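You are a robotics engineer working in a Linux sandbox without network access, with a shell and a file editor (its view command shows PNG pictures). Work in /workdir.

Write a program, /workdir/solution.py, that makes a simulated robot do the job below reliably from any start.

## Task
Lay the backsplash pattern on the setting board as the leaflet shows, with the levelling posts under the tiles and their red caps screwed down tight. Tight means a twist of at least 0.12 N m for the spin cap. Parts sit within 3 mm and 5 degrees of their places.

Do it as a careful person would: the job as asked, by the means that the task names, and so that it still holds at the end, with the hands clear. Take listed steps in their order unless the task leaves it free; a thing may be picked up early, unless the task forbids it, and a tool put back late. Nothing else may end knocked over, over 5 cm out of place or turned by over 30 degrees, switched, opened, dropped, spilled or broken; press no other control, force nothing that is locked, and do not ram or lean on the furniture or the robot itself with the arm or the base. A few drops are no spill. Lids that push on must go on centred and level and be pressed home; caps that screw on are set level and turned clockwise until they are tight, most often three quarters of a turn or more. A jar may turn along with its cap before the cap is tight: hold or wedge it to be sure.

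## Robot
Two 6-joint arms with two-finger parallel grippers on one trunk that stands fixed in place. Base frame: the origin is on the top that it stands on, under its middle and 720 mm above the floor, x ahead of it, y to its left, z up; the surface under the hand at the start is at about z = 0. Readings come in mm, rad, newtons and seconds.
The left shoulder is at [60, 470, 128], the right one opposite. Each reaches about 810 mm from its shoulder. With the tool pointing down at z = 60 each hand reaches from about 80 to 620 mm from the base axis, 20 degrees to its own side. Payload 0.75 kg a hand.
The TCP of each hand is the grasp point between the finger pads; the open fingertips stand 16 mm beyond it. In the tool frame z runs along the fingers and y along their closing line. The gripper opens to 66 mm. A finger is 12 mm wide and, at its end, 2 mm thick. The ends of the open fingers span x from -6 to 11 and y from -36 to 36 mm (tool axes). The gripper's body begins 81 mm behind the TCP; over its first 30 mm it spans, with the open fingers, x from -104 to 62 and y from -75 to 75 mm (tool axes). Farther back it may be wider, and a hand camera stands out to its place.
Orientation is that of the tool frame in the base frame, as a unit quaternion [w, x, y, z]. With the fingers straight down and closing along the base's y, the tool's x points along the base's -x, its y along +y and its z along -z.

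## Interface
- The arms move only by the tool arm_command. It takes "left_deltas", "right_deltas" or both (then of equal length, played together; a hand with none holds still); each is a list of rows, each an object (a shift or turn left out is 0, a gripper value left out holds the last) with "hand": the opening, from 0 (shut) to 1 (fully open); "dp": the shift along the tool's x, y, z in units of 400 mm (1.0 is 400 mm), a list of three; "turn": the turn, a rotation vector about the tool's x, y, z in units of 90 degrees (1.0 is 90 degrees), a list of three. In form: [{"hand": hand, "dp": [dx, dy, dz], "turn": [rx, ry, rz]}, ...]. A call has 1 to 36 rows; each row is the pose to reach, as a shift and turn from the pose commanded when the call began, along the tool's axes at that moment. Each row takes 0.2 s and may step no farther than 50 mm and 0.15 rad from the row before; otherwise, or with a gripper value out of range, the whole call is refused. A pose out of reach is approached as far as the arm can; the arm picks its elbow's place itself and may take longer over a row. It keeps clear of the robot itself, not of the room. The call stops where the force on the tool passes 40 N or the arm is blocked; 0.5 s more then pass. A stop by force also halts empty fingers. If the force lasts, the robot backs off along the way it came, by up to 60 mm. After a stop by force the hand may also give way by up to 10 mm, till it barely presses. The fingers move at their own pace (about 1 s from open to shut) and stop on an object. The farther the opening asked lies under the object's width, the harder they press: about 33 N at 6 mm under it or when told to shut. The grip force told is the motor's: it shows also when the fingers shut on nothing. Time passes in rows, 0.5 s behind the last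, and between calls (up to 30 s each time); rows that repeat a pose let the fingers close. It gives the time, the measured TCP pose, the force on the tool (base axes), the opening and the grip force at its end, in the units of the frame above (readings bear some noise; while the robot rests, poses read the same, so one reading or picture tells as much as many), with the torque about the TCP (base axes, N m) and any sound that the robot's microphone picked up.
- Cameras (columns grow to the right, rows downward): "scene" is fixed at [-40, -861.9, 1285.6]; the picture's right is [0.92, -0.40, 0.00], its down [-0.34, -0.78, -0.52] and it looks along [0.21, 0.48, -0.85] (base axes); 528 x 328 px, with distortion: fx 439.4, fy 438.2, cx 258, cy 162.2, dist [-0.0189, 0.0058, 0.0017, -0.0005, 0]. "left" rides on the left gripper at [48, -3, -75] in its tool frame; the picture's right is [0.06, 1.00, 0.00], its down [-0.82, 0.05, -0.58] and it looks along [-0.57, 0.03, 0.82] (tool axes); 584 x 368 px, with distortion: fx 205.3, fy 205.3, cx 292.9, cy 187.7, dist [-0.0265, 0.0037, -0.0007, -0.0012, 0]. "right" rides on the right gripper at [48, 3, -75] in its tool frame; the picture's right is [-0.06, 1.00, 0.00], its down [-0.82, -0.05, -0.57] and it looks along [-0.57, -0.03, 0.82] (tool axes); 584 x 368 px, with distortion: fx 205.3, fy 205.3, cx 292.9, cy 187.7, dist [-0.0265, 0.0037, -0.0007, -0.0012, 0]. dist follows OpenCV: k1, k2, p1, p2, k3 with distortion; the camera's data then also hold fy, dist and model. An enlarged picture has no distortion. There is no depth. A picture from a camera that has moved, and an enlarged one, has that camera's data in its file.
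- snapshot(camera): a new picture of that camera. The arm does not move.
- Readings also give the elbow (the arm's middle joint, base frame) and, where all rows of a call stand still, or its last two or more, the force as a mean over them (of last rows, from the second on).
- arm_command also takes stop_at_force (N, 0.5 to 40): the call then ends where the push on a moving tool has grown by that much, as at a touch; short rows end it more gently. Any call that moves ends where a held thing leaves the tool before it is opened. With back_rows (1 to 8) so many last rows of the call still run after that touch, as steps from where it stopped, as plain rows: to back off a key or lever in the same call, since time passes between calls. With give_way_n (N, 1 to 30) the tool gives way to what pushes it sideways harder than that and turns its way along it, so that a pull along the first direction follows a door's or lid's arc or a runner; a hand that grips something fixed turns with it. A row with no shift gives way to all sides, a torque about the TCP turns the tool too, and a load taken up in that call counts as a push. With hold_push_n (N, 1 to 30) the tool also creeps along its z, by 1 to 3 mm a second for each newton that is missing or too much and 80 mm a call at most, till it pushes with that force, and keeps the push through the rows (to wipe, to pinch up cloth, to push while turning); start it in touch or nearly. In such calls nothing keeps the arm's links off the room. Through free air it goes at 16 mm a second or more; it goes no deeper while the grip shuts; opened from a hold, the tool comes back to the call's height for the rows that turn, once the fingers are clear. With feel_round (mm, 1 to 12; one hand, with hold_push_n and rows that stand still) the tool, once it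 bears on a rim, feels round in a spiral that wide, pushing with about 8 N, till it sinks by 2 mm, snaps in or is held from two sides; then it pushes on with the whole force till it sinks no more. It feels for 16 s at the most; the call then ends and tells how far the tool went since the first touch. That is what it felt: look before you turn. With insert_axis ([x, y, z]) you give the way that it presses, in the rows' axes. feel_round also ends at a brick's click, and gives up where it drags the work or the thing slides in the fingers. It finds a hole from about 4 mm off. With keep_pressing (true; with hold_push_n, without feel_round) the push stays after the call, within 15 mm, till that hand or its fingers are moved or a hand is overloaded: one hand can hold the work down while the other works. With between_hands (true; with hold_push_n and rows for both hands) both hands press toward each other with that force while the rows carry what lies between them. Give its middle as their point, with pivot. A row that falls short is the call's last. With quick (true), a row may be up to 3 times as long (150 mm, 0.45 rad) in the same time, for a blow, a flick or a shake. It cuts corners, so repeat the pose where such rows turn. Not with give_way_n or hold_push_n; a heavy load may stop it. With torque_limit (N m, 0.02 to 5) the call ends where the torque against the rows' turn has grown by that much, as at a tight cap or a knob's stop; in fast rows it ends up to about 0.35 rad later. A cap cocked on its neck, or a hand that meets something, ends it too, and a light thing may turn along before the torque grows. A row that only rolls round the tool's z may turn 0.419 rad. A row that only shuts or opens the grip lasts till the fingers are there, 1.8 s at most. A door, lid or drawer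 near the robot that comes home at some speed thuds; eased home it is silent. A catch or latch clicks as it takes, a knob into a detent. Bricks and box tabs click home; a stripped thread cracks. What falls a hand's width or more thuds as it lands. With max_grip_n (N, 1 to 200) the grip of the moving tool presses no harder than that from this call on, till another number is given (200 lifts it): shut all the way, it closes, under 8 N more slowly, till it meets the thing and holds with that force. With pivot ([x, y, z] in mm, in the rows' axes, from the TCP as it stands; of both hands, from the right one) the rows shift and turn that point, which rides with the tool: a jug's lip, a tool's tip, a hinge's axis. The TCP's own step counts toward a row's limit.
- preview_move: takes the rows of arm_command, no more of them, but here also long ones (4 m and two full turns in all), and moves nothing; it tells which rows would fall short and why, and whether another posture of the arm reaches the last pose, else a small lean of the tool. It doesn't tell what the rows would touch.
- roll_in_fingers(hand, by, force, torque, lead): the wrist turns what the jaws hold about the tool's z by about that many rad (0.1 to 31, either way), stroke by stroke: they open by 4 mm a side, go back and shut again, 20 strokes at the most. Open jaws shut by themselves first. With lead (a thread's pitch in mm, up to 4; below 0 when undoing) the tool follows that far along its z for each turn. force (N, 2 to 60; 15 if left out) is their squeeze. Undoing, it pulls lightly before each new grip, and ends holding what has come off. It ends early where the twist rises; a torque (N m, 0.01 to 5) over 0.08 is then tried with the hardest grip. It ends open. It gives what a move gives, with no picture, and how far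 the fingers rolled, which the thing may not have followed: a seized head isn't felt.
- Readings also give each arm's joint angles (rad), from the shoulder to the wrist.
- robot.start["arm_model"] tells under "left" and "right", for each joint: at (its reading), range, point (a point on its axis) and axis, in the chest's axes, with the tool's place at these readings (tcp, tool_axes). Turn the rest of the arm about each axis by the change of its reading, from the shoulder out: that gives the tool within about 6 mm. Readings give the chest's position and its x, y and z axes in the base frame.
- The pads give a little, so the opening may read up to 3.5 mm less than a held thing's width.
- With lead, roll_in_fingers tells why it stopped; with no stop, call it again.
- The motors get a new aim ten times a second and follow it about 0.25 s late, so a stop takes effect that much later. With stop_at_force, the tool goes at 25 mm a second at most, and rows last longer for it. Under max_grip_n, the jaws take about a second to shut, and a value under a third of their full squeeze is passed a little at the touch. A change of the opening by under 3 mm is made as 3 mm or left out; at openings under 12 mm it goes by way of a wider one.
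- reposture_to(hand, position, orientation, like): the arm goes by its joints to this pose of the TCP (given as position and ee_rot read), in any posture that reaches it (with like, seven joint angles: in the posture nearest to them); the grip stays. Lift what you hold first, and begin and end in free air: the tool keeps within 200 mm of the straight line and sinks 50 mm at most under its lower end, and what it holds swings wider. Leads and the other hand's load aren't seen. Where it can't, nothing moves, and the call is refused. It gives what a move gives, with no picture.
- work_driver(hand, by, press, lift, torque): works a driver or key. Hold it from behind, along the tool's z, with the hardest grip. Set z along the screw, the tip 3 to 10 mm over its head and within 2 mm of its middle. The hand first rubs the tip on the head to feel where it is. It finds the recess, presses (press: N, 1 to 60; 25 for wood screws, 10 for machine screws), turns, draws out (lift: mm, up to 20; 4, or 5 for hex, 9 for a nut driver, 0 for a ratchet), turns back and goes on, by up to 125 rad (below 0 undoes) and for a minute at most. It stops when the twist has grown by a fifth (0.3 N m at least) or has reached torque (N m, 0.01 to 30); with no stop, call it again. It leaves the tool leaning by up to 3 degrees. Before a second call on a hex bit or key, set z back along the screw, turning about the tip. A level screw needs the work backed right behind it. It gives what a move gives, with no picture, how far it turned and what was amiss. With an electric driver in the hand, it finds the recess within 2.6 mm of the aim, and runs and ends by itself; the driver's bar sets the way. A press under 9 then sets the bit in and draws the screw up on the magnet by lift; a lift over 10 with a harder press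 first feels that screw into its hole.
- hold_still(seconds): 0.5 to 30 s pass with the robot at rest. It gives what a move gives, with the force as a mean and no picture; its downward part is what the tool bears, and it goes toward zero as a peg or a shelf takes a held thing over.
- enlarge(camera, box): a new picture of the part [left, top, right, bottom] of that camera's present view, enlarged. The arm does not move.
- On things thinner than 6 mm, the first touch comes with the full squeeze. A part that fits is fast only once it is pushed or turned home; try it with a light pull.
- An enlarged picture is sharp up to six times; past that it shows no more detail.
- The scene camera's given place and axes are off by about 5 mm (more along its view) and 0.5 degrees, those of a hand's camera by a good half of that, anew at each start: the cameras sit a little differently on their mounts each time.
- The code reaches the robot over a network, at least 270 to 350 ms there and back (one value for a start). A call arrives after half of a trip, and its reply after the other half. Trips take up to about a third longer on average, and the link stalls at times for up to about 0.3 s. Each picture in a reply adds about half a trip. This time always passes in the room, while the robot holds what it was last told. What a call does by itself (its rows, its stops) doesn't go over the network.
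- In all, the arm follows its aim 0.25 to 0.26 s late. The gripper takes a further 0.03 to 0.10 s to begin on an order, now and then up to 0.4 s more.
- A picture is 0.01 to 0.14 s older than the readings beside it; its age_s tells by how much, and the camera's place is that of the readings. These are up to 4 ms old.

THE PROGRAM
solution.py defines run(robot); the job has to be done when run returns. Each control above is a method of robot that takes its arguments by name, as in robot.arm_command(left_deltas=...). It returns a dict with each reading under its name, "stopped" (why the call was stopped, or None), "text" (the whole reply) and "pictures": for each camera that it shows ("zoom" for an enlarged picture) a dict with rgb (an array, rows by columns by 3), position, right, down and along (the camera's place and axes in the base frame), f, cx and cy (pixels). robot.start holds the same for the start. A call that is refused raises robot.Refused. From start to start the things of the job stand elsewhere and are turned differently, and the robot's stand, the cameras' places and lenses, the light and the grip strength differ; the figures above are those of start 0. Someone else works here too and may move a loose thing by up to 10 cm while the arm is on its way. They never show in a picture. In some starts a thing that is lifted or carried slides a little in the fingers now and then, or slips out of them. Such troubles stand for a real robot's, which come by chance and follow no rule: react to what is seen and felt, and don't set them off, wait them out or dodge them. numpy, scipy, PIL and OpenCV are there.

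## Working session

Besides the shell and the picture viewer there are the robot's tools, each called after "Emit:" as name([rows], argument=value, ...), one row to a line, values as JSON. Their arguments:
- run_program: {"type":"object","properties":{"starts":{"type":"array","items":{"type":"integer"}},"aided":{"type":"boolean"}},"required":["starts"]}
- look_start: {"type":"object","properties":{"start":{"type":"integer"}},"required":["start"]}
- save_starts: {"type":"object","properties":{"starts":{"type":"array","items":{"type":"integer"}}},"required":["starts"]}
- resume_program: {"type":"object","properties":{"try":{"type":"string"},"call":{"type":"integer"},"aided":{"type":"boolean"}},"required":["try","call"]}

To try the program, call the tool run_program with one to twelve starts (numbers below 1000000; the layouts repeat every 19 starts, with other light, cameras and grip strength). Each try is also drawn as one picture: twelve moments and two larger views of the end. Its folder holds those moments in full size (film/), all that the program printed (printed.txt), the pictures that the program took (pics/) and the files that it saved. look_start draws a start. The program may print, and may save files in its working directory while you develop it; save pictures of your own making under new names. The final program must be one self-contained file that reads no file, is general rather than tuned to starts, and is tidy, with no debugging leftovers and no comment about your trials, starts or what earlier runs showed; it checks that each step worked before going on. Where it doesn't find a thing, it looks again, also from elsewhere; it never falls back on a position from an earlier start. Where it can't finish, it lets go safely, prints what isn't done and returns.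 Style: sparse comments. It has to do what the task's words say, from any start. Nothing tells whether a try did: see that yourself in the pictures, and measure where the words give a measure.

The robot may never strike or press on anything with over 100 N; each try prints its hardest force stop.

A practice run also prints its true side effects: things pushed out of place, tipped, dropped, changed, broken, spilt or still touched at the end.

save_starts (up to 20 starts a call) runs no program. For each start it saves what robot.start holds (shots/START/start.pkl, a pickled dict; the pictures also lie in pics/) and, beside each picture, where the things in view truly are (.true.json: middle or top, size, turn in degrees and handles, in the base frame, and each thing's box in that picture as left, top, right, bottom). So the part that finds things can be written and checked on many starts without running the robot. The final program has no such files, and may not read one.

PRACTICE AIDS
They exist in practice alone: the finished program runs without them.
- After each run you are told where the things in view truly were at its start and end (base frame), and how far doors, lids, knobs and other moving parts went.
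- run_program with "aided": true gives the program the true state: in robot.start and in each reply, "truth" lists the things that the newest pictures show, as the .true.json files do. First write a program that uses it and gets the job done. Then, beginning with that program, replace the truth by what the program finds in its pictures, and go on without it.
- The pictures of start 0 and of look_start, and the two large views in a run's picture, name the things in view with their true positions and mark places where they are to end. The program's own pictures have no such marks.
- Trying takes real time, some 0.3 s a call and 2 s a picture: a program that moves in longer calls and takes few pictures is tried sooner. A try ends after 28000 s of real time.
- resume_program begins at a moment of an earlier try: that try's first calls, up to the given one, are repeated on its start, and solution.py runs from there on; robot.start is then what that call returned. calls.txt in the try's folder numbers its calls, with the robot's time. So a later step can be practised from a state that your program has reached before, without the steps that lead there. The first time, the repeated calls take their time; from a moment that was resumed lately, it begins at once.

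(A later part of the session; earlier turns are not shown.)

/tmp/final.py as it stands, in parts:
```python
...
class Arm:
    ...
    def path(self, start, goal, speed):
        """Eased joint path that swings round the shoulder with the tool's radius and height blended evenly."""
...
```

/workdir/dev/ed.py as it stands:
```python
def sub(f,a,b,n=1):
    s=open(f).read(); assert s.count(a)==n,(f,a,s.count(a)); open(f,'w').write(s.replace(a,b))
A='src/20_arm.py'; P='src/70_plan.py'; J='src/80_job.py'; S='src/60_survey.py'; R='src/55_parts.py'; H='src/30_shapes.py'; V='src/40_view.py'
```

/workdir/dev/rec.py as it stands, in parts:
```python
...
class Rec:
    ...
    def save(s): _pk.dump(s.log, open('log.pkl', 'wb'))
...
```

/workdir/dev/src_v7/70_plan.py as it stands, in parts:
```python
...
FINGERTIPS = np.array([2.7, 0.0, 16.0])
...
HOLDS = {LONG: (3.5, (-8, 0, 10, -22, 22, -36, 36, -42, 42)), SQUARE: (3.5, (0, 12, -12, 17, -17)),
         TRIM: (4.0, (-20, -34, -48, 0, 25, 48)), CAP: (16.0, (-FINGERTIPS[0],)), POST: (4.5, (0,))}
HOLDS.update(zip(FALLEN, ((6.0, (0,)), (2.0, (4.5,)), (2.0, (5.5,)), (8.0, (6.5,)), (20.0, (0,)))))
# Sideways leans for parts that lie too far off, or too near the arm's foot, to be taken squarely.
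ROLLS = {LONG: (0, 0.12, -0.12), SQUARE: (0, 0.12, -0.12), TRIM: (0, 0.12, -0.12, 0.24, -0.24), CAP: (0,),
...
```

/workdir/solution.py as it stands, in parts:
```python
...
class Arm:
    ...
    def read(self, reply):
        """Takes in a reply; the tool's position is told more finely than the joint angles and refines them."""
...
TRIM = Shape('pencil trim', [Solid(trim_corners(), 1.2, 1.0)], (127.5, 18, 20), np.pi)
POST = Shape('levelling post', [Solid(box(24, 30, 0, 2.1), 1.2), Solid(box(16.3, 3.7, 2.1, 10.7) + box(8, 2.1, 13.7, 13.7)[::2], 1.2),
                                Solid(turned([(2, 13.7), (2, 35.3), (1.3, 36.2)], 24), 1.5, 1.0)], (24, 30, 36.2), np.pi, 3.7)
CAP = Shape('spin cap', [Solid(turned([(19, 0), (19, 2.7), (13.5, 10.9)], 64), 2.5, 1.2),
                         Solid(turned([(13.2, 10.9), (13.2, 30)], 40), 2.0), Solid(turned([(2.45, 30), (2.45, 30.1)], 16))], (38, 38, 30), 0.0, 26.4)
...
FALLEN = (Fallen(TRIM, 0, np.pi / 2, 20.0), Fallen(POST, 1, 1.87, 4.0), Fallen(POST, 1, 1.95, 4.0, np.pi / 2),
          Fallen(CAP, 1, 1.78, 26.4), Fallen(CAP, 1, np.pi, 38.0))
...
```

```bash
cd /workdir && python3 - <<'EOF'
exec(open('dev/ed.py').read())
sub('src/70_plan.py', """         TRIM: (4.0, (-20, -34, -48, 0, 25, 48)), CAP: (16.0, (-FINGERTIPS[0],)), POST: (4.5, (0,))}
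HOLDS.update(zip(FALLEN, ((6.0, (0,)), (2.0, (4.5,)), (2.0, (5.5,)), (8.0, (6.5,)), (20.0, (0,)))))
""", """         TRIM: (4.0, (-20, -34, -48, 0, 25, 48)), CAP: (16.0, (-FINGERTIPS[0],)), POST: (4.5, (0,)),
         **dict(zip(FALLEN, ((6.0, (0,)), (2.0, (4.5,)), (2.0, (5.5,)), (8.0, (6.5,)), (20.0, (0,)))))}
""")
EOF
dev/final.sh >/dev/null; python3 -m py_compile solution.py && python3 -c "
import importlib.util,sys
s=importlib.util.spec_from_file_location('s','/workdir/solution.py');m=importlib.util.module_from_spec(s);s.loader.exec_module(m);print(len(m.HOLDS), m.run)
"; tail -16 solution.py; wc solution.py; rm -rf dev/src_v8; cp -r src dev/src_v8; cp solution.py dev/final_v8.py
```

```text
10 <function run at 0x7f60cf6822a0>
            if arm.opening < OPEN - 20 or arm.load:
                arm.grip(arm.opening + 8)
                self.rise(arm)
            self.park(arm)


def run(robot):
    job = Job(robot)
    try:
        job.get_bearings()
        job.lay_pattern()
    except Exception as trouble:
        print('Stopped: %s.' % trouble)
        print('Not done: %s.' % ', '.join(label(number) for number in job.undone))
    for arm in job.arms:
        job.withdraw(arm)
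 1882 11975 93079 solution.py
```

Emit:
run_program(starts=[100,101,102,103,104,105,106,107,108,109,110,111], aided=false)

```text
start 100: the program ran to its end; ended at 2099 s after 945 calls; force stops 0; side effects: none; picture: runs/022_start100/film.png
truly, at the start (base frame, mm): white long tile middle [286.0, 236.0, 6.0], turned -130.0 degrees; green long tile middle [149.0, -252.0, 6.0], turned -136.0 degrees; orange square tile middle [351.0, 93.0, 6.0], turned -139.0 degrees; blue square tile middle [523.0, -108.0, 6.0], turned -109.0 degrees; white long tile middle [315.0, -311.0, 6.0], turned -171.0 degrees; green long tile middle [273.0, 393.0, 6.0], turned 44.0 degrees; green long tile middle [167.0, 87.0, 6.0], turned 2.0 degrees; orange square tile middle [499.0, 195.0, 6.0], turned 93.0 degrees; white long tile middle [237.0, -449.0, 6.0], turned -11.0 degrees; blue pencil trim middle [607.0, 257.0, 10.0], turned -29.0 degrees; blue pencil trim middle [372.0, -588.0, 10.0], turned 92.0 degrees; levelling post middle [503.0, 92.0, 18.0], turned -52.0 degrees; levelling post middle [444.0, 100.0, 18.0], turned 38.0 degrees; levelling post middle [581.0, -361.0, 18.0], turned 35.0 degrees; spin cap middle [410.0, -318.0, 15.0], turned 46.0 degrees; spin cap middle [511.0, -223.0, 15.0], turned 102.0 degrees
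truly, at the end (base frame, mm): white long tile middle [275.0, -20.0, 28.0], turned -90.0 degrees; green long tile middle [382.0, -20.0, 28.0], turned -90.0 degrees; orange square tile middle [382.0, -100.0, 28.0], turned 179.0 degrees; blue square tile middle [329.0, 5.0, 28.0], turned -180.0 degrees; white long tile middle [382.0, -179.0, 28.0], turned -90.0 degrees; green long tile middle [275.0, -126.0, 28.0], turned -90.0 degrees; green long tile middle [329.0, -179.0, 28.0], turned 90.0 degrees; orange square tile middle [275.0, -207.0, 28.0], turned -90.0 degrees; white long tile middle [329.0, -74.0, 28.0], turned -90.0 degrees; blue pencil trim middle [420.0, -166.0, 32.0], turned -90.0 degrees; blue pencil trim middle [420.0, -33.0, 32.0], turned -90.0 degrees; levelling post middle [302.0, -47.0, 37.0], turned -90.0 degrees; levelling post middle [356.0, -152.0, 37.0], turned -90.0 degrees; levelling post middle [301.0, -205.0, 37.0], turned -90.0 degrees; spin cap middle [302.0, -47.0, 49.0], turned 83.0 degrees; spin cap middle [301.0, -205.0, 49.0], turned 102.0 degrees

start 101: the program ran to its end; ended at 1878 s after 861 calls; force stops 0; side effects: none; picture: runs/022_start101/film.png
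truly, at the start (base frame, mm): white long tile middle [246.0, 215.0, 6.0], turned 153.0 degrees; green long tile middle [500.0, -417.0, 6.0], turned 93.0 degrees; orange square tile middle [501.0, 219.0, 6.0], turned -132.0 degrees; blue square tile middle [314.0, -246.0, 6.0], turned 169.0 degrees; white long tile middle [191.0, -284.0, 6.0], turned 29.0 degrees; green long tile middle [349.0, 335.0, 6.0], turned -10.0 degrees; green long tile middle [407.0, 443.0, 6.0], turned 6.0 degrees; orange square tile middle [520.0, 91.0, 6.0], turned 51.0 degrees; white long tile middle [336.0, -519.0, 6.0], turned 169.0 degrees; blue pencil trim middle [562.0, 343.0, 10.0], turned -137.0 degrees; blue pencil trim middle [506.0, -148.0, 10.0], turned 103.0 degrees; levelling post middle [487.0, -17.0, 18.0], turned -21.0 degrees; levelling post middle [411.0, -215.0, 18.0], turned -77.0 degrees; levelling post middle [399.0, -302.0, 18.0], turned 109.0 degrees; spin cap middle [134.0, -75.0, 15.0], turned 110.0 degrees; spin cap middle [300.0, -344.0, 15.0], turned 79.0 degrees
truly, at the end (base frame, mm): white long tile middle [275.0, 79.0, 28.0], turned 90.0 degrees; green long tile middle [328.0, -80.0, 28.0], turned 90.0 degrees; orange square tile middle [382.0, 0.0, 28.0], turned 89.0 degrees; blue square tile middle [329.0, 107.0, 28.0], turned -180.0 degrees; white long tile middle [328.0, 26.0, 28.0], turned 90.0 degrees; green long tile middle [275.0, -26.0, 28.0], turned -90.0 degrees; green long tile middle [382.0, 79.0, 28.0], turned -90.0 degrees; orange square tile middle [275.0, -106.0, 28.0], turned -90.0 degrees; white long tile middle [382.0, -79.0, 28.0], turned -90.0 degrees; blue pencil trim middle [420.0, 66.0, 32.0], turned 90.0 degrees; blue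 pencil trim middle [420.0, -66.0, 32.0], turned 90.0 degrees; levelling post middle [355.0, -53.0, 37.0], turned -91.0 degrees; levelling post middle [302.0, 53.0, 37.0], turned -93.0 degrees; levelling post middle [302.0, -106.0, 37.0], turned 90.0 degrees; spin cap middle [302.0, 53.0, 49.0], turned 121.0 degrees; spin cap middle [302.0, -106.0, 49.0], turned 116.0 degrees

start 102: the program ran to its end; ended at 1687 s after 777 calls; force stops 0; side effects: none; picture: runs/022_start102/film.png
truly, at the start (base frame, mm): white long tile middle [428.0, 9.0, 6.0], turned -84.0 degrees; green long tile middle [251.0, -259.0, 6.0], turned -6.0 degrees; orange square tile middle [332.0, 249.0, 6.0], turned 61.0 degrees; blue square tile middle [99.0, -197.0, 6.0], turned -62.0 degrees; white long tile middle [247.0, -359.0, 6.0], turned 13.0 degrees; green long tile middle [193.0, 242.0, 6.0], turned -27.0 degrees; green long tile middle [216.0, 396.0, 6.0], turned -41.0 degrees; orange square tile middle [445.0, 242.0, 6.0], turned 105.0 degrees; white long tile middle [265.0, -525.0, 6.0], turned -95.0 degrees; blue pencil trim middle [380.0, 147.0, 10.0], turned 12.0 degrees; blue pencil trim middle [362.0, -358.0, 10.0], turned -74.0 degrees; levelling post middle [419.0, -226.0, 18.0], turned -135.0 degrees; levelling post middle [487.0, 71.0, 18.0], turned -173.0 degrees; levelling post middle [477.0, -196.0, 18.0], turned -58.0 degrees; spin cap middle [532.0, -301.0, 15.0], turned 88.0 degrees; spin cap middle [472.0, -352.0, 15.0], turned -86.0 degrees
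truly, at the end (base frame, mm): white long tile middle [225.0, 29.0, 28.0], turned 90.0 degrees; green long tile middle [278.0, -129.0, 28.0], turned 90.0 degrees; orange square tile middle [331.0, -50.0, 28.0], turned 0.0 degrees; blue square tile middle [279.0, 56.0, 28.0], turned -90.0 degrees; white long tile middle [332.0, -129.0, 28.0], turned 90.0 degrees; green long tile middle [332.0, 29.0, 28.0], turned -90.0 degrees; green long tile middle [225.0, -76.0, 28.0], turned 90.0 degrees; orange square tile middle [225.0, -157.0, 28.0], turned 0.0 degrees; white long tile middle [279.0, -23.0, 28.0], turned 90.0 degrees; blue pencil trim middle [369.0, 16.0, 32.0], turned -90.0 degrees; blue pencil trim middle [370.0, -116.0, 32.0], turned -90.0 degrees; levelling post middle [305.0, -103.0, 37.0], turned 88.0 degrees; spin cap middle [252.0, -156.0, 49.0], turned 50.0 degrees; spin cap middle [252.0, 3.0, 49.0], turned -55.0 degrees; spin cap middle [305.0, -103.0, 49.0], turned 99.0 degrees

start 103: the program ran to its end; ended at 1715 s after 835 calls; force stops 0; side effects: none; picture: runs/022_start103/film.png
truly, at the start (base frame, mm): white long tile middle [352.0, 313.0, 6.0], turned -93.0 degrees; green long tile middle [437.0, -211.0, 6.0], turned -86.0 degrees; orange square tile middle [208.0, 207.0, 6.0], turned -163.0 degrees; blue square tile middle [522.0, -416.0, 6.0], turned 132.0 degrees; white long tile middle [535.0, -251.0, 6.0], turned 12.0 degrees; green long tile middle [457.0, 190.0, 6.0], turned 18.0 degrees; green long tile middle [379.0, 492.0, 6.0], turned 162.0 degrees; orange square tile middle [490.0, 100.0, 6.0], turned -160.0 degrees; white long tile middle [210.0, -267.0, 6.0], turned -28.0 degrees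; blue pencil trim middle [547.0, 336.0, 10.0], turned 92.0 degrees; blue pencil trim middle [228.0, -175.0, 10.0], turned 177.0 degrees; levelling post middle [156.0, 20.0, 18.0], turned 178.0 degrees; levelling post middle [370.0, -227.0, 18.0], turned -30.0 degrees; levelling post middle [205.0, 78.0, 18.0], turned 95.0 degrees; spin cap middle [207.0, -370.0, 15.0], turned 6.0 degrees; spin cap middle [380.0, -380.0, 15.0], turned -112.0 degrees
truly, at the end (base frame, mm): white long tile middle [329.0, 27.0, 28.0], turned 90.0 degrees; green long tile middle [328.0, -80.0, 28.0], turned -90.0 degrees; orange square tile middle [382.0, -1.0, 28.0], turned -180.0 degrees; blue square tile middle [329.0, 106.0, 28.0], turned -180.0 degrees; white long tile middle [275.0, 80.0, 28.0], turned 90.0 degrees; green long tile middle [275.0, -26.0, 28.0], turned 90.0 degrees; green long tile middle [382.0, 79.0, 28.0], turned 90.0 degrees; orange square tile middle [275.0, -106.0, 28.0], turned 180.0 degrees; white long tile middle [382.0, -79.0, 28.0], turned 90.0 degrees; blue pencil trim middle [420.0, 66.0, 32.0], turned 90.0 degrees; blue pencil trim middle [420.0, -66.0, 32.0], turned -90.0 degrees; levelling post middle [355.0, -53.0, 37.0], turned -92.0 degrees; levelling post middle [302.0, 53.0, 37.0], turned 88.0 degrees; spin cap middle [301.0, -105.0, 49.0], turned 16.0 degrees; spin cap middle [355.0, -53.0, 49.0], turned -99.0 degrees; spin cap middle [302.0, 53.0, 49.0], turned -143.0 degrees

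start 104: the program ran to its end; ended at 2090 s after 972 calls; force stops 0; side effects: none; picture: runs/022_start104/film.png
truly, at the start (base frame, mm): white long tile middle [221.0, 603.0, 6.0], turned -17.0 degrees; green long tile middle [209.0, -301.0, 6.0], turned -161.0 degrees; orange square tile middle [521.0, 473.0, 6.0], turned -177.0 degrees; blue square tile middle [141.0, -34.0, 6.0], turned -119.0 degrees; white long tile middle [278.0, -187.0, 6.0], turned -23.0 degrees; green long tile middle [326.0, 302.0, 6.0], turned 25.0 degrees; green long tile middle [323.0, 426.0, 6.0], turned -22.0 degrees; orange square tile middle [453.0, 353.0, 6.0], turned 67.0 degrees; white long tile middle [562.0, -355.0, 6.0], turned 76.0 degrees; blue pencil trim middle [379.0, 537.0, 10.0], turned -10.0 degrees; blue pencil trim middle [418.0, -379.0, 10.0], turned -139.0 degrees; levelling post middle [483.0, -115.0, 18.0], turned 80.0 degrees; levelling post middle [374.0, -128.0, 18.0], turned -89.0 degrees; levelling post middle [536.0, 64.0, 18.0], turned 4.0 degrees; spin cap middle [524.0, -19.0, 15.0], turned 166.0 degrees; spin cap middle [496.0, -246.0, 15.0], turned 80.0 degrees
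truly, at the end (base frame, mm): white long tile middle [382.0, 20.0, 28.0], turned 90.0 degrees; green long tile middle [275.0, 74.0, 28.0], turned 90.0 degrees; orange square tile middle [382.0, 99.0, 28.0], turned 90.0 degrees; blue square tile middle [329.0, 206.0, 28.0], turned -89.0 degrees; white long tile middle [275.0, 179.0, 28.0], turned 90.0 degrees; green long tile middle [328.0, 21.0, 28.0], turned -90.0 degrees; green long tile middle [382.0, 179.0, 28.0], turned -90.0 degrees; orange square tile middle [275.0, -6.0, 28.0], turned 90.0 degrees; white long tile middle [328.0, 126.0, 28.0], turned -90.0 degrees; blue pencil trim middle [420.0, 166.0, 32.0], turned -90.0 degrees; blue pencil trim middle [420.0, 33.0, 32.0], turned -90.0 degrees; levelling post middle [356.0, 47.0, 37.0], turned 90.0 degrees; levelling post middle [302.0, 153.0, 37.0], turned -92.0 degrees; spin cap middle [356.0, 47.0, 49.0], turned -138.0 degrees; spin cap middle [302.0, -6.0, 49.0], turned 116.0 degrees; spin cap middle [302.0, 153.0, 49.0], turned -35.0 degrees

start 105: the program ran to its end; ended at 1893 s after 896 calls; force stops 0; side effects: none; picture: runs/022_start105/film.png
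truly, at the start (base frame, mm): white long tile middle [178.0, 309.0, 6.0], turned -69.0 degrees; green long tile middle [356.0, -93.0, 6.0], turned -170.0 degrees; orange square tile middle [502.0, 168.0, 6.0], turned -173.0 degrees; blue square tile middle [211.0, -254.0, 6.0], turned -45.0 degrees; white long tile middle [453.0, -392.0, 6.0], turned -175.0 degrees; green long tile middle [303.0, 372.0, 6.0], turned -175.0 degrees; green long tile middle [232.0, 490.0, 6.0], turned 106.0 degrees; orange square tile middle [476.0, 455.0, 6.0], turned -160.0 degrees; white long tile middle [329.0, -247.0, 6.0], turned 178.0 degrees; blue pencil trim middle [440.0, 287.0, 10.0], turned -48.0 degrees; blue pencil trim middle [183.0, -127.0, 10.0], turned -11.0 degrees; levelling post middle [517.0, -67.0, 18.0], turned 36.0 degrees; levelling post middle [355.0, -178.0, 18.0], turned -126.0 degrees; levelling post middle [539.0, -155.0, 18.0], turned 58.0 degrees; spin cap middle [549.0, -238.0, 15.0], turned 46.0 degrees; spin cap middle [361.0, -364.0, 15.0], turned 84.0 degrees
truly, at the end (base frame, mm): white long tile middle [382.0, 21.0, 28.0], turned 90.0 degrees; green long tile middle [328.0, 21.0, 28.0], turned -90.0 degrees; orange square tile middle [275.0, -7.0, 28.0], turned -90.0 degrees; blue square tile middle [328.0, 205.0, 28.0], turned 90.0 degrees; white long tile middle [328.0, 127.0, 28.0], turned 90.0 degrees; green long tile middle [381.0, 180.0, 28.0], turned 90.0 degrees; green long tile middle [275.0, 74.0, 28.0], turned -90.0 degrees; orange square tile middle [382.0, 99.0, 28.0], turned 90.0 degrees; white long tile middle [275.0, 179.0, 28.0], turned -90.0 degrees; blue pencil trim middle [420.0, 166.0, 32.0], turned -90.0 degrees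; blue pencil trim middle [420.0, 33.0, 32.0], turned 90.0 degrees; spin cap middle [355.0, 47.0, 49.0], turned 149.0 degrees; spin cap middle [302.0, -5.0, 49.0], turned 121.0 degrees; spin cap middle [302.0, 153.0, 49.0], turned 8.0 degrees

start 106: the program ran to its end; ended at 1703 s after 808 calls; force stops 0; side effects: none; picture: runs/022_start106/film.png
truly, at the start (base frame, mm): white long tile middle [293.0, 205.0, 6.0], turned 33.0 degrees; green long tile middle [156.0, -221.0, 6.0], turned 165.0 degrees; orange square tile middle [494.0, -29.0, 6.0], turned -167.0 degrees; blue square tile middle [299.0, -394.0, 6.0], turned 90.0 degrees; white long tile middle [523.0, -410.0, 6.0], turned 55.0 degrees; green long tile middle [529.0, 418.0, 6.0], turned 74.0 degrees; green long tile middle [323.0, 529.0, 6.0], turned -92.0 degrees; orange square tile middle [373.0, 348.0, 6.0], turned -3.0 degrees; white long tile middle [200.0, -411.0, 6.0], turned -59.0 degrees; blue pencil trim middle [438.0, 249.0, 10.0], turned -29.0 degrees; blue pencil trim middle [271.0, -252.0, 10.0], turned -69.0 degrees; levelling post middle [526.0, -154.0, 18.0], turned 145.0 degrees; levelling post middle [486.0, 84.0, 18.0], turned 138.0 degrees; levelling post middle [505.0, 171.0, 18.0], turned 51.0 degrees; spin cap middle [413.0, -326.0, 15.0], turned 18.0 degrees; spin cap middle [526.0, -258.0, 15.0], turned -2.0 degrees
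truly, at the end (base frame, mm): white long tile middle [329.0, 26.0, 28.0], turned 90.0 degrees; green long tile middle [328.0, -80.0, 28.0], turned -90.0 degrees; orange square tile middle [276.0, -106.0, 28.0], turned 180.0 degrees; blue square tile middle [329.0, 106.0, 28.0], turned -179.0 degrees; white long tile middle [382.0, -80.0, 28.0], turned 90.0 degrees; green long tile middle [276.0, -26.0, 28.0], turned -90.0 degrees; green long tile middle [382.0, 79.0, 28.0], turned 90.0 degrees; orange square tile middle [382.0, -1.0, 28.0], turned -90.0 degrees; white long tile middle [275.0, 79.0, 28.0], turned -90.0 degrees; blue pencil trim middle [420.0, 66.0, 32.0], turned -90.0 degrees; blue pencil trim middle [420.0, -66.0, 32.0], turned -90.0 degrees; levelling post middle [303.0, -106.0, 37.0], turned 90.0 degrees; levelling post middle [355.0, -53.0, 37.0], turned 89.0 degrees; levelling post middle [302.0, 53.0, 37.0], turned -90.0 degrees; spin cap middle [303.0, -106.0, 49.0], turned 33.0 degrees; spin cap middle [355.0, -53.0, 49.0], turned 36.0 degrees

start 107: the program ran to its end; ended at 1967 s after 921 calls; force stops 0; side effects: none; picture: runs/022_start107/film.png
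truly, at the start (base frame, mm): white long tile middle [340.0, 310.0, 6.0], turned -110.0 degrees; green long tile middle [509.0, -327.0, 6.0], turned -86.0 degrees; orange square tile middle [145.0, 147.0, 6.0], turned -3.0 degrees; blue square tile middle [247.0, -299.0, 6.0], turned 52.0 degrees; white long tile middle [158.0, -339.0, 6.0], turned 107.0 degrees; green long tile middle [178.0, 298.0, 6.0], turned -5.0 degrees; green long tile middle [248.0, 427.0, 6.0], turned -105.0 degrees; orange square tile middle [422.0, 556.0, 6.0], turned 55.0 degrees; white long tile middle [356.0, -392.0, 6.0], turned 76.0 degrees; blue pencil trim middle [463.0, 347.0, 10.0], turned 7.0 degrees; blue pencil trim middle [496.0, -168.0, 10.0], turned 65.0 degrees; levelling post middle [468.0, 408.0, 18.0], turned -121.0 degrees; levelling post middle [528.0, 99.0, 18.0], turned 61.0 degrees; levelling post middle [323.0, -88.0, 18.0], turned -76.0 degrees; spin cap middle [410.0, -146.0, 15.0], turned -29.0 degrees; spin cap middle [487.0, 10.0, 15.0], turned -22.0 degrees
truly, at the end (base frame, mm): white long tile middle [381.0, 21.0, 28.0], turned 89.0 degrees; green long tile middle [328.0, 21.0, 28.0], turned 91.0 degrees; orange square tile middle [382.0, 100.0, 28.0], turned 0.0 degrees; blue square tile middle [329.0, 206.0, 28.0], turned 90.0 degrees; white long tile middle [275.0, 179.0, 28.0], turned -90.0 degrees; green long tile middle [382.0, 179.0, 28.0], turned -90.0 degrees; green long tile middle [275.0, 74.0, 28.0], turned -90.0 degrees; orange square tile middle [275.0, -6.0, 28.0], turned 0.0 degrees; white long tile middle [329.0, 127.0, 28.0], turned -90.0 degrees; blue pencil trim middle [420.0, 166.0, 32.0], turned -90.0 degrees; blue pencil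 trim middle [420.0, 33.0, 32.0], turned 90.0 degrees; levelling post middle [302.0, 153.0, 37.0], turned 89.0 degrees; levelling post middle [355.0, 47.0, 37.0], turned 89.0 degrees; levelling post middle [302.0, -6.0, 37.0], turned -92.0 degrees; spin cap middle [302.0, -6.0, 49.0], turned -15.0 degrees; spin cap middle [355.0, 47.0, 49.0], turned -55.0 degrees

start 108: the program ran to its end; ended at 1766 s after 816 calls; force stops 0; side effects: none; picture: runs/022_start108/film.png
truly, at the start (base frame, mm): white long tile middle [202.0, 282.0, 6.0], turned 108.0 degrees; green long tile middle [289.0, -205.0, 6.0], turned 149.0 degrees; orange square tile middle [486.0, 238.0, 6.0], turned -168.0 degrees; blue square tile middle [203.0, -494.0, 6.0], turned 9.0 degrees; white long tile middle [341.0, -367.0, 6.0], turned -97.0 degrees; green long tile middle [302.0, 535.0, 6.0], turned -121.0 degrees; green long tile middle [313.0, 206.0, 6.0], turned -76.0 degrees; orange square tile middle [342.0, 353.0, 6.0], turned 119.0 degrees; white long tile middle [120.0, -287.0, 6.0], turned -103.0 degrees; blue pencil trim middle [487.0, 76.0, 10.0], turned -70.0 degrees; blue pencil trim middle [420.0, -295.0, 10.0], turned -106.0 degrees; levelling post middle [409.0, 274.0, 18.0], turned 36.0 degrees; levelling post middle [436.0, -196.0, 18.0], turned -1.0 degrees; levelling post middle [412.0, 202.0, 18.0], turned -134.0 degrees; spin cap middle [592.0, -263.0, 15.0], turned -55.0 degrees; spin cap middle [561.0, 311.0, 15.0], turned -71.0 degrees
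truly, at the end (base frame, mm): white long tile middle [329.0, 26.0, 28.0], turned -90.0 degrees; green long tile middle [328.0, -80.0, 28.0], turned -89.0 degrees; orange square tile middle [382.0, -1.0, 28.0], turned -180.0 degrees; blue square tile middle [329.0, 107.0, 28.0], turned -90.0 degrees; white long tile middle [382.0, -80.0, 28.0], turned -90.0 degrees; green long tile middle [275.0, -26.0, 28.0], turned 90.0 degrees; green long tile middle [382.0, 79.0, 28.0], turned -90.0 degrees; orange square tile middle [275.0, -106.0, 28.0], turned 1.0 degrees; white long tile middle [275.0, 80.0, 28.0], turned 90.0 degrees; blue pencil trim middle [420.0, 66.0, 32.0], turned -90.0 degrees; blue pencil trim middle [420.0, -66.0, 32.0], turned -90.0 degrees; levelling post middle [302.0, 53.0, 37.0], turned -92.0 degrees; levelling post middle [355.0, -53.0, 37.0], turned -91.0 degrees; spin cap middle [355.0, -53.0, 49.0], turned 13.0 degrees; spin cap middle [302.0, -106.0, 49.0], turned -114.0 degrees; spin cap middle [302.0, 53.0, 49.0], turned -114.0 degrees

start 109: the program ran to its end; ended at 1623 s after 768 calls; force stops 0; side effects: none; picture: runs/022_start109/film.png
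truly, at the start (base frame, mm): white long tile middle [233.0, 299.0, 6.0], turned -167.0 degrees; green long tile middle [259.0, -226.0, 6.0], turned 132.0 degrees; orange square tile middle [502.0, 57.0, 6.0], turned 154.0 degrees; blue square tile middle [188.0, -72.0, 6.0], turned 143.0 degrees; white long tile middle [382.0, -333.0, 6.0], turned -21.0 degrees; green long tile middle [364.0, 323.0, 6.0], turned -89.0 degrees; green long tile middle [512.0, 283.0, 6.0], turned -36.0 degrees; orange square tile middle [131.0, 71.0, 6.0], turned 75.0 degrees; white long tile middle [217.0, -402.0, 6.0], turned 57.0 degrees; blue pencil trim middle [473.0, 432.0, 10.0], turned -28.0 degrees; blue pencil trim middle [534.0, -260.0, 10.0], turned -97.0 degrees; levelling post middle [393.0, -192.0, 18.0], turned 4.0 degrees; levelling post middle [467.0, -153.0, 18.0], turned -174.0 degrees; levelling post middle [651.0, -302.0, 18.0], turned 76.0 degrees; spin cap middle [498.0, -56.0, 15.0], turned 155.0 degrees; spin cap middle [337.0, -472.0, 15.0], turned 105.0 degrees
truly, at the end (base frame, mm): white long tile middle [329.0, 26.0, 28.0], turned -90.0 degrees; green long tile middle [328.0, -79.0, 28.0], turned 90.0 degrees; orange square tile middle [275.0, -106.0, 28.0], turned 0.0 degrees; blue square tile middle [329.0, 107.0, 28.0], turned 90.0 degrees; white long tile middle [382.0, -79.0, 28.0], turned 90.0 degrees; green long tile middle [382.0, 80.0, 28.0], turned -90.0 degrees; green long tile middle [275.0, -26.0, 28.0], turned -90.0 degrees; orange square tile middle [382.0, 0.0, 28.0], turned 90.0 degrees; white long tile middle [275.0, 80.0, 28.0], turned -90.0 degrees; blue pencil trim middle [420.0, 66.0, 32.0], turned -90.0 degrees; blue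 pencil trim middle [420.0, -66.0, 32.0], turned -90.0 degrees; levelling post middle [355.0, -53.0, 37.0], turned 88.0 degrees; spin cap middle [355.0, -53.0, 49.0], turned 148.0 degrees; spin cap middle [302.0, -106.0, 49.0], turned 166.0 degrees; spin cap middle [302.0, 53.0, 49.0], turned -24.0 degrees

start 110: the program ran to its end; ended at 1840 s after 880 calls; force stops 0; side effects: none; picture: runs/022_start110/film.png
truly, at the start (base frame, mm): green long tile middle [352.0, -212.0, 6.0], turned -51.0 degrees; orange square tile middle [184.0, 204.0, 6.0], turned 84.0 degrees; blue square tile middle [352.0, -469.0, 6.0], turned -96.0 degrees; white long tile middle [205.0, -293.0, 6.0], turned 89.0 degrees; green long tile middle [378.0, 417.0, 6.0], turned 149.0 degrees; green long tile middle [190.0, 336.0, 6.0], turned 66.0 degrees; orange square tile middle [274.0, 196.0, 6.0], turned -10.0 degrees; white long tile middle [472.0, -439.0, 6.0], turned -112.0 degrees; blue pencil trim middle [489.0, 276.0, 10.0], turned -34.0 degrees; blue pencil trim middle [144.0, -151.0, 10.0], turned 154.0 degrees; levelling post middle [478.0, 87.0, 18.0], turned 130.0 degrees; levelling post middle [482.0, -36.0, 18.0], turned -93.0 degrees; levelling post middle [533.0, -44.0, 18.0], turned 50.0 degrees; spin cap middle [585.0, -330.0, 15.0], turned 145.0 degrees; spin cap middle [265.0, -370.0, 15.0], turned -1.0 degrees; spin cap middle [594.0, 343.0, 15.0], turned 175.0 degrees
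truly, at the end (base frame, mm): white long tile middle [276.0, 79.0, 28.0], turned -90.0 degrees; green long tile middle [328.0, -79.0, 28.0], turned -90.0 degrees; orange square tile middle [382.0, 0.0, 28.0], turned 89.0 degrees; blue square tile middle [329.0, 106.0, 28.0], turned 0.0 degrees; white long tile middle [382.0, -80.0, 28.0], turned 90.0 degrees; green long tile middle [381.0, 80.0, 28.0], turned 90.0 degrees; green long tile middle [275.0, -26.0, 28.0], turned -90.0 degrees; orange square tile middle [275.0, -107.0, 28.0], turned -90.0 degrees; white long tile middle [329.0, 27.0, 28.0], turned -90.0 degrees; blue pencil trim middle [420.0, 66.0, 32.0], turned -90.0 degrees; blue pencil trim middle [420.0, -66.0, 32.0], turned 90.0 degrees; levelling post middle [302.0, 53.0, 37.0], turned 90.0 degrees; levelling post middle [354.0, -53.0, 37.0], turned 89.0 degrees; spin cap middle [354.0, -53.0, 49.0], turned 150.0 degrees; spin cap middle [302.0, -106.0, 49.0], turned 36.0 degrees; spin cap middle [302.0, 53.0, 49.0], turned 121.0 degrees

start 111: the program ran to its end; ended at 1826 s after 876 calls; force stops 0; side effects: none; picture: runs/022_start111/film.png
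truly, at the start (base frame, mm): white long tile middle [182.0, 191.0, 6.0], turned -33.0 degrees; green long tile middle [156.0, -122.0, 6.0], turned -32.0 degrees; orange square tile middle [353.0, 492.0, 6.0], turned 143.0 degrees; blue square tile middle [535.0, -414.0, 6.0], turned -19.0 degrees; white long tile middle [390.0, -250.0, 6.0], turned -170.0 degrees; green long tile middle [255.0, 326.0, 6.0], turned 40.0 degrees; green long tile middle [180.0, 14.0, 6.0], turned 72.0 degrees; orange square tile middle [616.0, 266.0, 6.0], turned -136.0 degrees; white long tile middle [140.0, -331.0, 6.0], turned -135.0 degrees; blue pencil trim middle [496.0, 190.0, 10.0], turned -161.0 degrees; blue pencil trim middle [530.0, -291.0, 10.0], turned -104.0 degrees; levelling post middle [379.0, 203.0, 18.0], turned 11.0 degrees; levelling post middle [473.0, -99.0, 18.0], turned 73.0 degrees; levelling post middle [499.0, -164.0, 18.0], turned -39.0 degrees; spin cap middle [392.0, -470.0, 15.0], turned 112.0 degrees; spin cap middle [265.0, -394.0, 15.0], turned 164.0 degrees
truly, at the end (base frame, mm): white long tile middle [328.0, 26.0, 28.0], turned 90.0 degrees; green long tile middle [328.0, -80.0, 28.0], turned -90.0 degrees; orange square tile middle [382.0, -1.0, 28.0], turned 90.0 degrees; blue square tile middle [329.0, 107.0, 28.0], turned 90.0 degrees; white long tile middle [382.0, -79.0, 28.0], turned -90.0 degrees; green long tile middle [275.0, -26.0, 28.0], turned -90.0 degrees; green long tile middle [382.0, 79.0, 28.0], turned 90.0 degrees; orange square tile middle [275.0, -106.0, 28.0], turned -90.0 degrees; white long tile middle [275.0, 80.0, 28.0], turned 90.0 degrees; blue pencil trim middle [420.0, 66.0, 32.0], turned 90.0 degrees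; blue pencil trim middle [420.0, -66.0, 32.0], turned -90.0 degrees; levelling post middle [302.0, 53.0, 37.0], turned -92.0 degrees; spin cap middle [355.0, -53.0, 49.0], turned 149.0 degrees; spin cap middle [301.0, -106.0, 49.0], turned -158.0 degrees; spin cap middle [302.0, 53.0, 49.0], turned 63.0 degrees
```

```bash
cd /workdir && cmp solution.py dev/final_v8.py && echo same && ls runs | tail -14 && for d in runs/022_*; do echo "== $d"; cat $d/printed.txt | head -8; done; ls runs/022_start100 runs/022_start100/film; head -5 runs/022_start100/calls.txt
```

```text
same
021_start73
021_start75
022_start100
022_start101
022_start102
022_start103
022_start104
022_start105
022_start106
022_start107
022_start108
022_start109
022_start110
022_start111
== runs/022_start100
== runs/022_start101
== runs/022_start102
== runs/022_start103
== runs/022_start104
== runs/022_start105
== runs/022_start106
== runs/022_start107
== runs/022_start108
== runs/022_start109
== runs/022_start110
== runs/022_start111
runs/022_start100:
calls.txt
film
film.png
pics
printed.txt
solution.py

runs/022_start100/film:
00_0s.png
01_50s.png
02_105s.png
03_198s.png
04_319s.png
05_495s.png
06_719s.png
07_897s.png
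08_1104s.png
09_1435s.png
10_1770s.png
11_2099s.png
1 5.7 s arm_command
2 7.4 s arm_command
3 7.8 s snapshot
4 10.9 s arm_command
5 11.2 s snapshot
```

View /workdir/runs/022_start100/film.png

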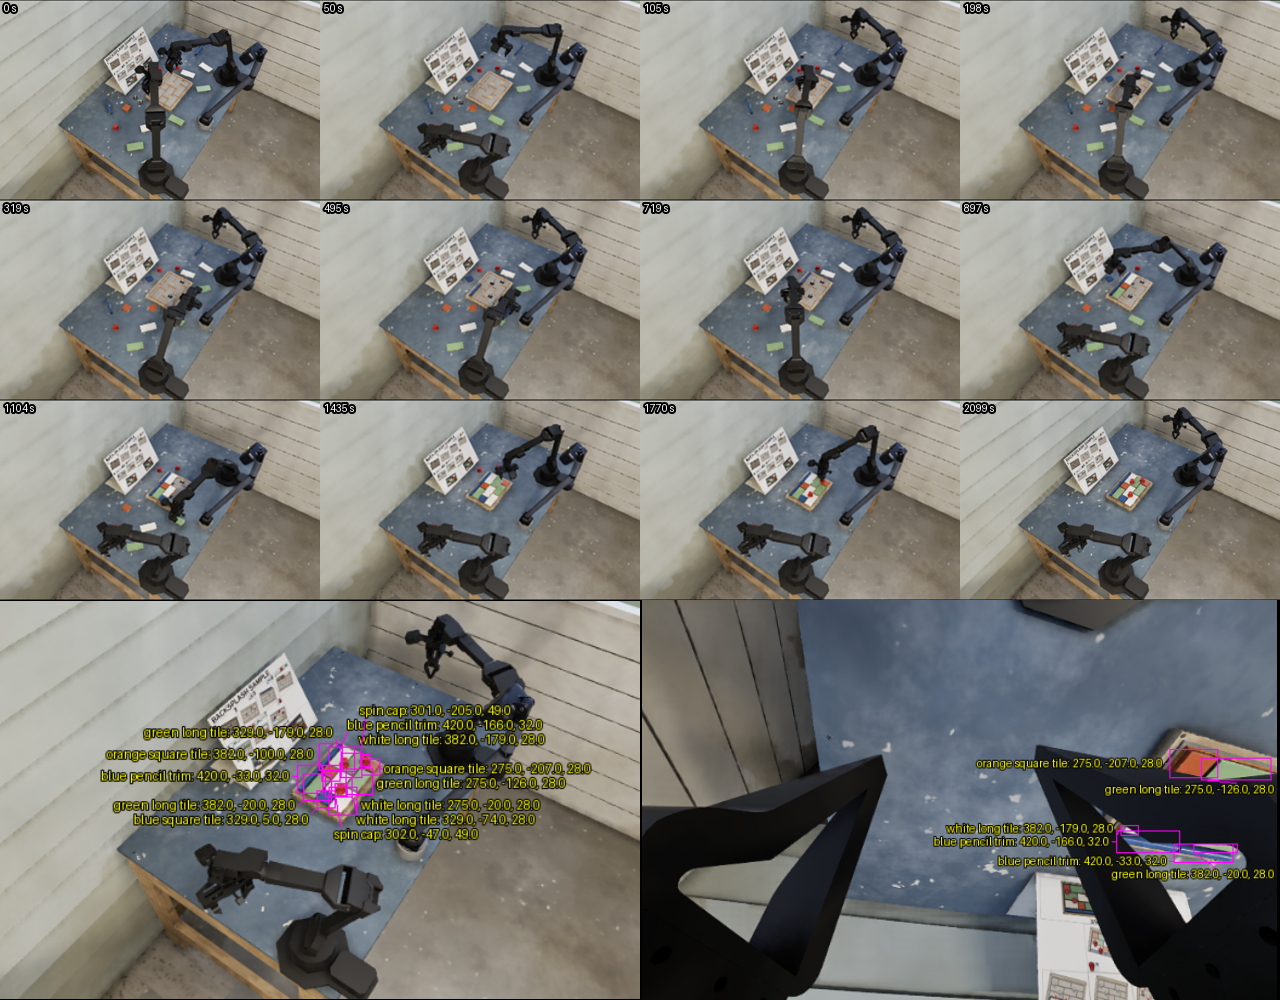

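```bash
cd /workdir && for d in runs/022_*; do echo "== $d $(ls $d/pics | wc -l) pics; last: $(ls $d/pics | tail -4 | tr '\n' ' ')"; awk '{$1="";$2="";$3="";print}' $d/calls.txt | sort | uniq -c | sort -rn | head -8; done; python3 -c "
from PIL import Image
print(Image.open('/workdir/runs/022_start100/film/11_2099s.png').size)"
```

```text
== runs/022_start100 348 pics; last: 954_zoom.json 954_zoom.png 957_zoom.json 957_zoom.png 
    774    arm_command
    135    enlarge
     36    snapshot
== runs/022_start101 328 pics; last: 923_zoom.json 923_zoom.png 926_zoom.json 926_zoom.png 
    700    arm_command
    120    enlarge
     41    snapshot
== runs/022_start102 300 pics; last: 839_zoom.json 839_zoom.png 841_zoom.json 841_zoom.png 
    630    arm_command
    111    enlarge
     36    snapshot
== runs/022_start103 314 pics; last: 895_zoom.json 895_zoom.png 897_zoom.json 897_zoom.png 
    681    arm_command
    113    enlarge
     41    snapshot
== runs/022_start104 346 pics; last: 986_zoom.json 986_zoom.png 988_zoom.json 988_zoom.png 
    802    arm_command
    130    enlarge
     40    snapshot
== runs/022_start105 332 pics; last: 958_zoom.json 958_zoom.png 961_zoom.json 961_zoom.png 
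    733    arm_command
    127    enlarge
     36    snapshot
== runs/022_start106 300 pics; last: 868_zoom.json 868_zoom.png 872_zoom.json 872_zoom.png 
    661    arm_command
    111    enlarge
     36    snapshot
== runs/022_start107 326 pics; last: 984_zoom.json 984_zoom.png 987_zoom.json 987_zoom.png 
    761    arm_command
    124    enlarge
     36    snapshot
== runs/022_start108 300 pics; last: 878_zoom.json 878_zoom.png 880_zoom.json 880_zoom.png 
    669    arm_command
    111    enlarge
     36    snapshot
== runs/022_start109 298 pics; last: 829_zoom.json 829_zoom.png 831_zoom.json 831_zoom.png 
    622    arm_command
    110    enlarge
     36    snapshot
== runs/022_start110 332 pics; last: 942_zoom.json 942_zoom.png 945_zoom.json 945_zoom.png 
    717    arm_command
    116    enlarge
     47    snapshot
== runs/022_start111 316 pics; last: 938_zoom.json 938_zoom.png 940_zoom.json 940_zoom.png 
    721    arm_command
    119    enlarge
     36    snapshot
(640, 400)
```

```bash
cd /workdir; python3 - <<'EOF'
from PIL import Image, ImageDraw
import glob, os
runs = sorted(glob.glob('runs/022_*'))
W, H = 400, 300
sheet = Image.new('RGB', (4 * W, 3 * H))
ends = Image.new('RGB', (4 * W, 3 * H))
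for i, d in enumerate(runs):
    pics = sorted(glob.glob(d + '/pics/*.png'), key=lambda p: int(os.path.basename(p).split('_')[0]))
    im = Image.open(pics[-1]).convert('RGB'); im.thumbnail((W, H)); ImageDraw.Draw(im).text((4, 4), d[-8:], fill='yellow')
    sheet.paste(im, (i % 4 * W, i // 4 * H))
    f = Image.open(sorted(glob.glob(d + '/film/*.png'))[-1]).convert('RGB').crop((200, 70, 480, 280)).resize((W, H), Image.LANCZOS)
    ImageDraw.Draw(f).text((4, 4), d[-8:], fill='yellow')
    ends.paste(f, (i % 4 * W, i // 4 * H))
sheet.save('/tmp/lastcaps.png'); ends.save('/tmp/ends.png')
EOF
```

```text
(no output)
```

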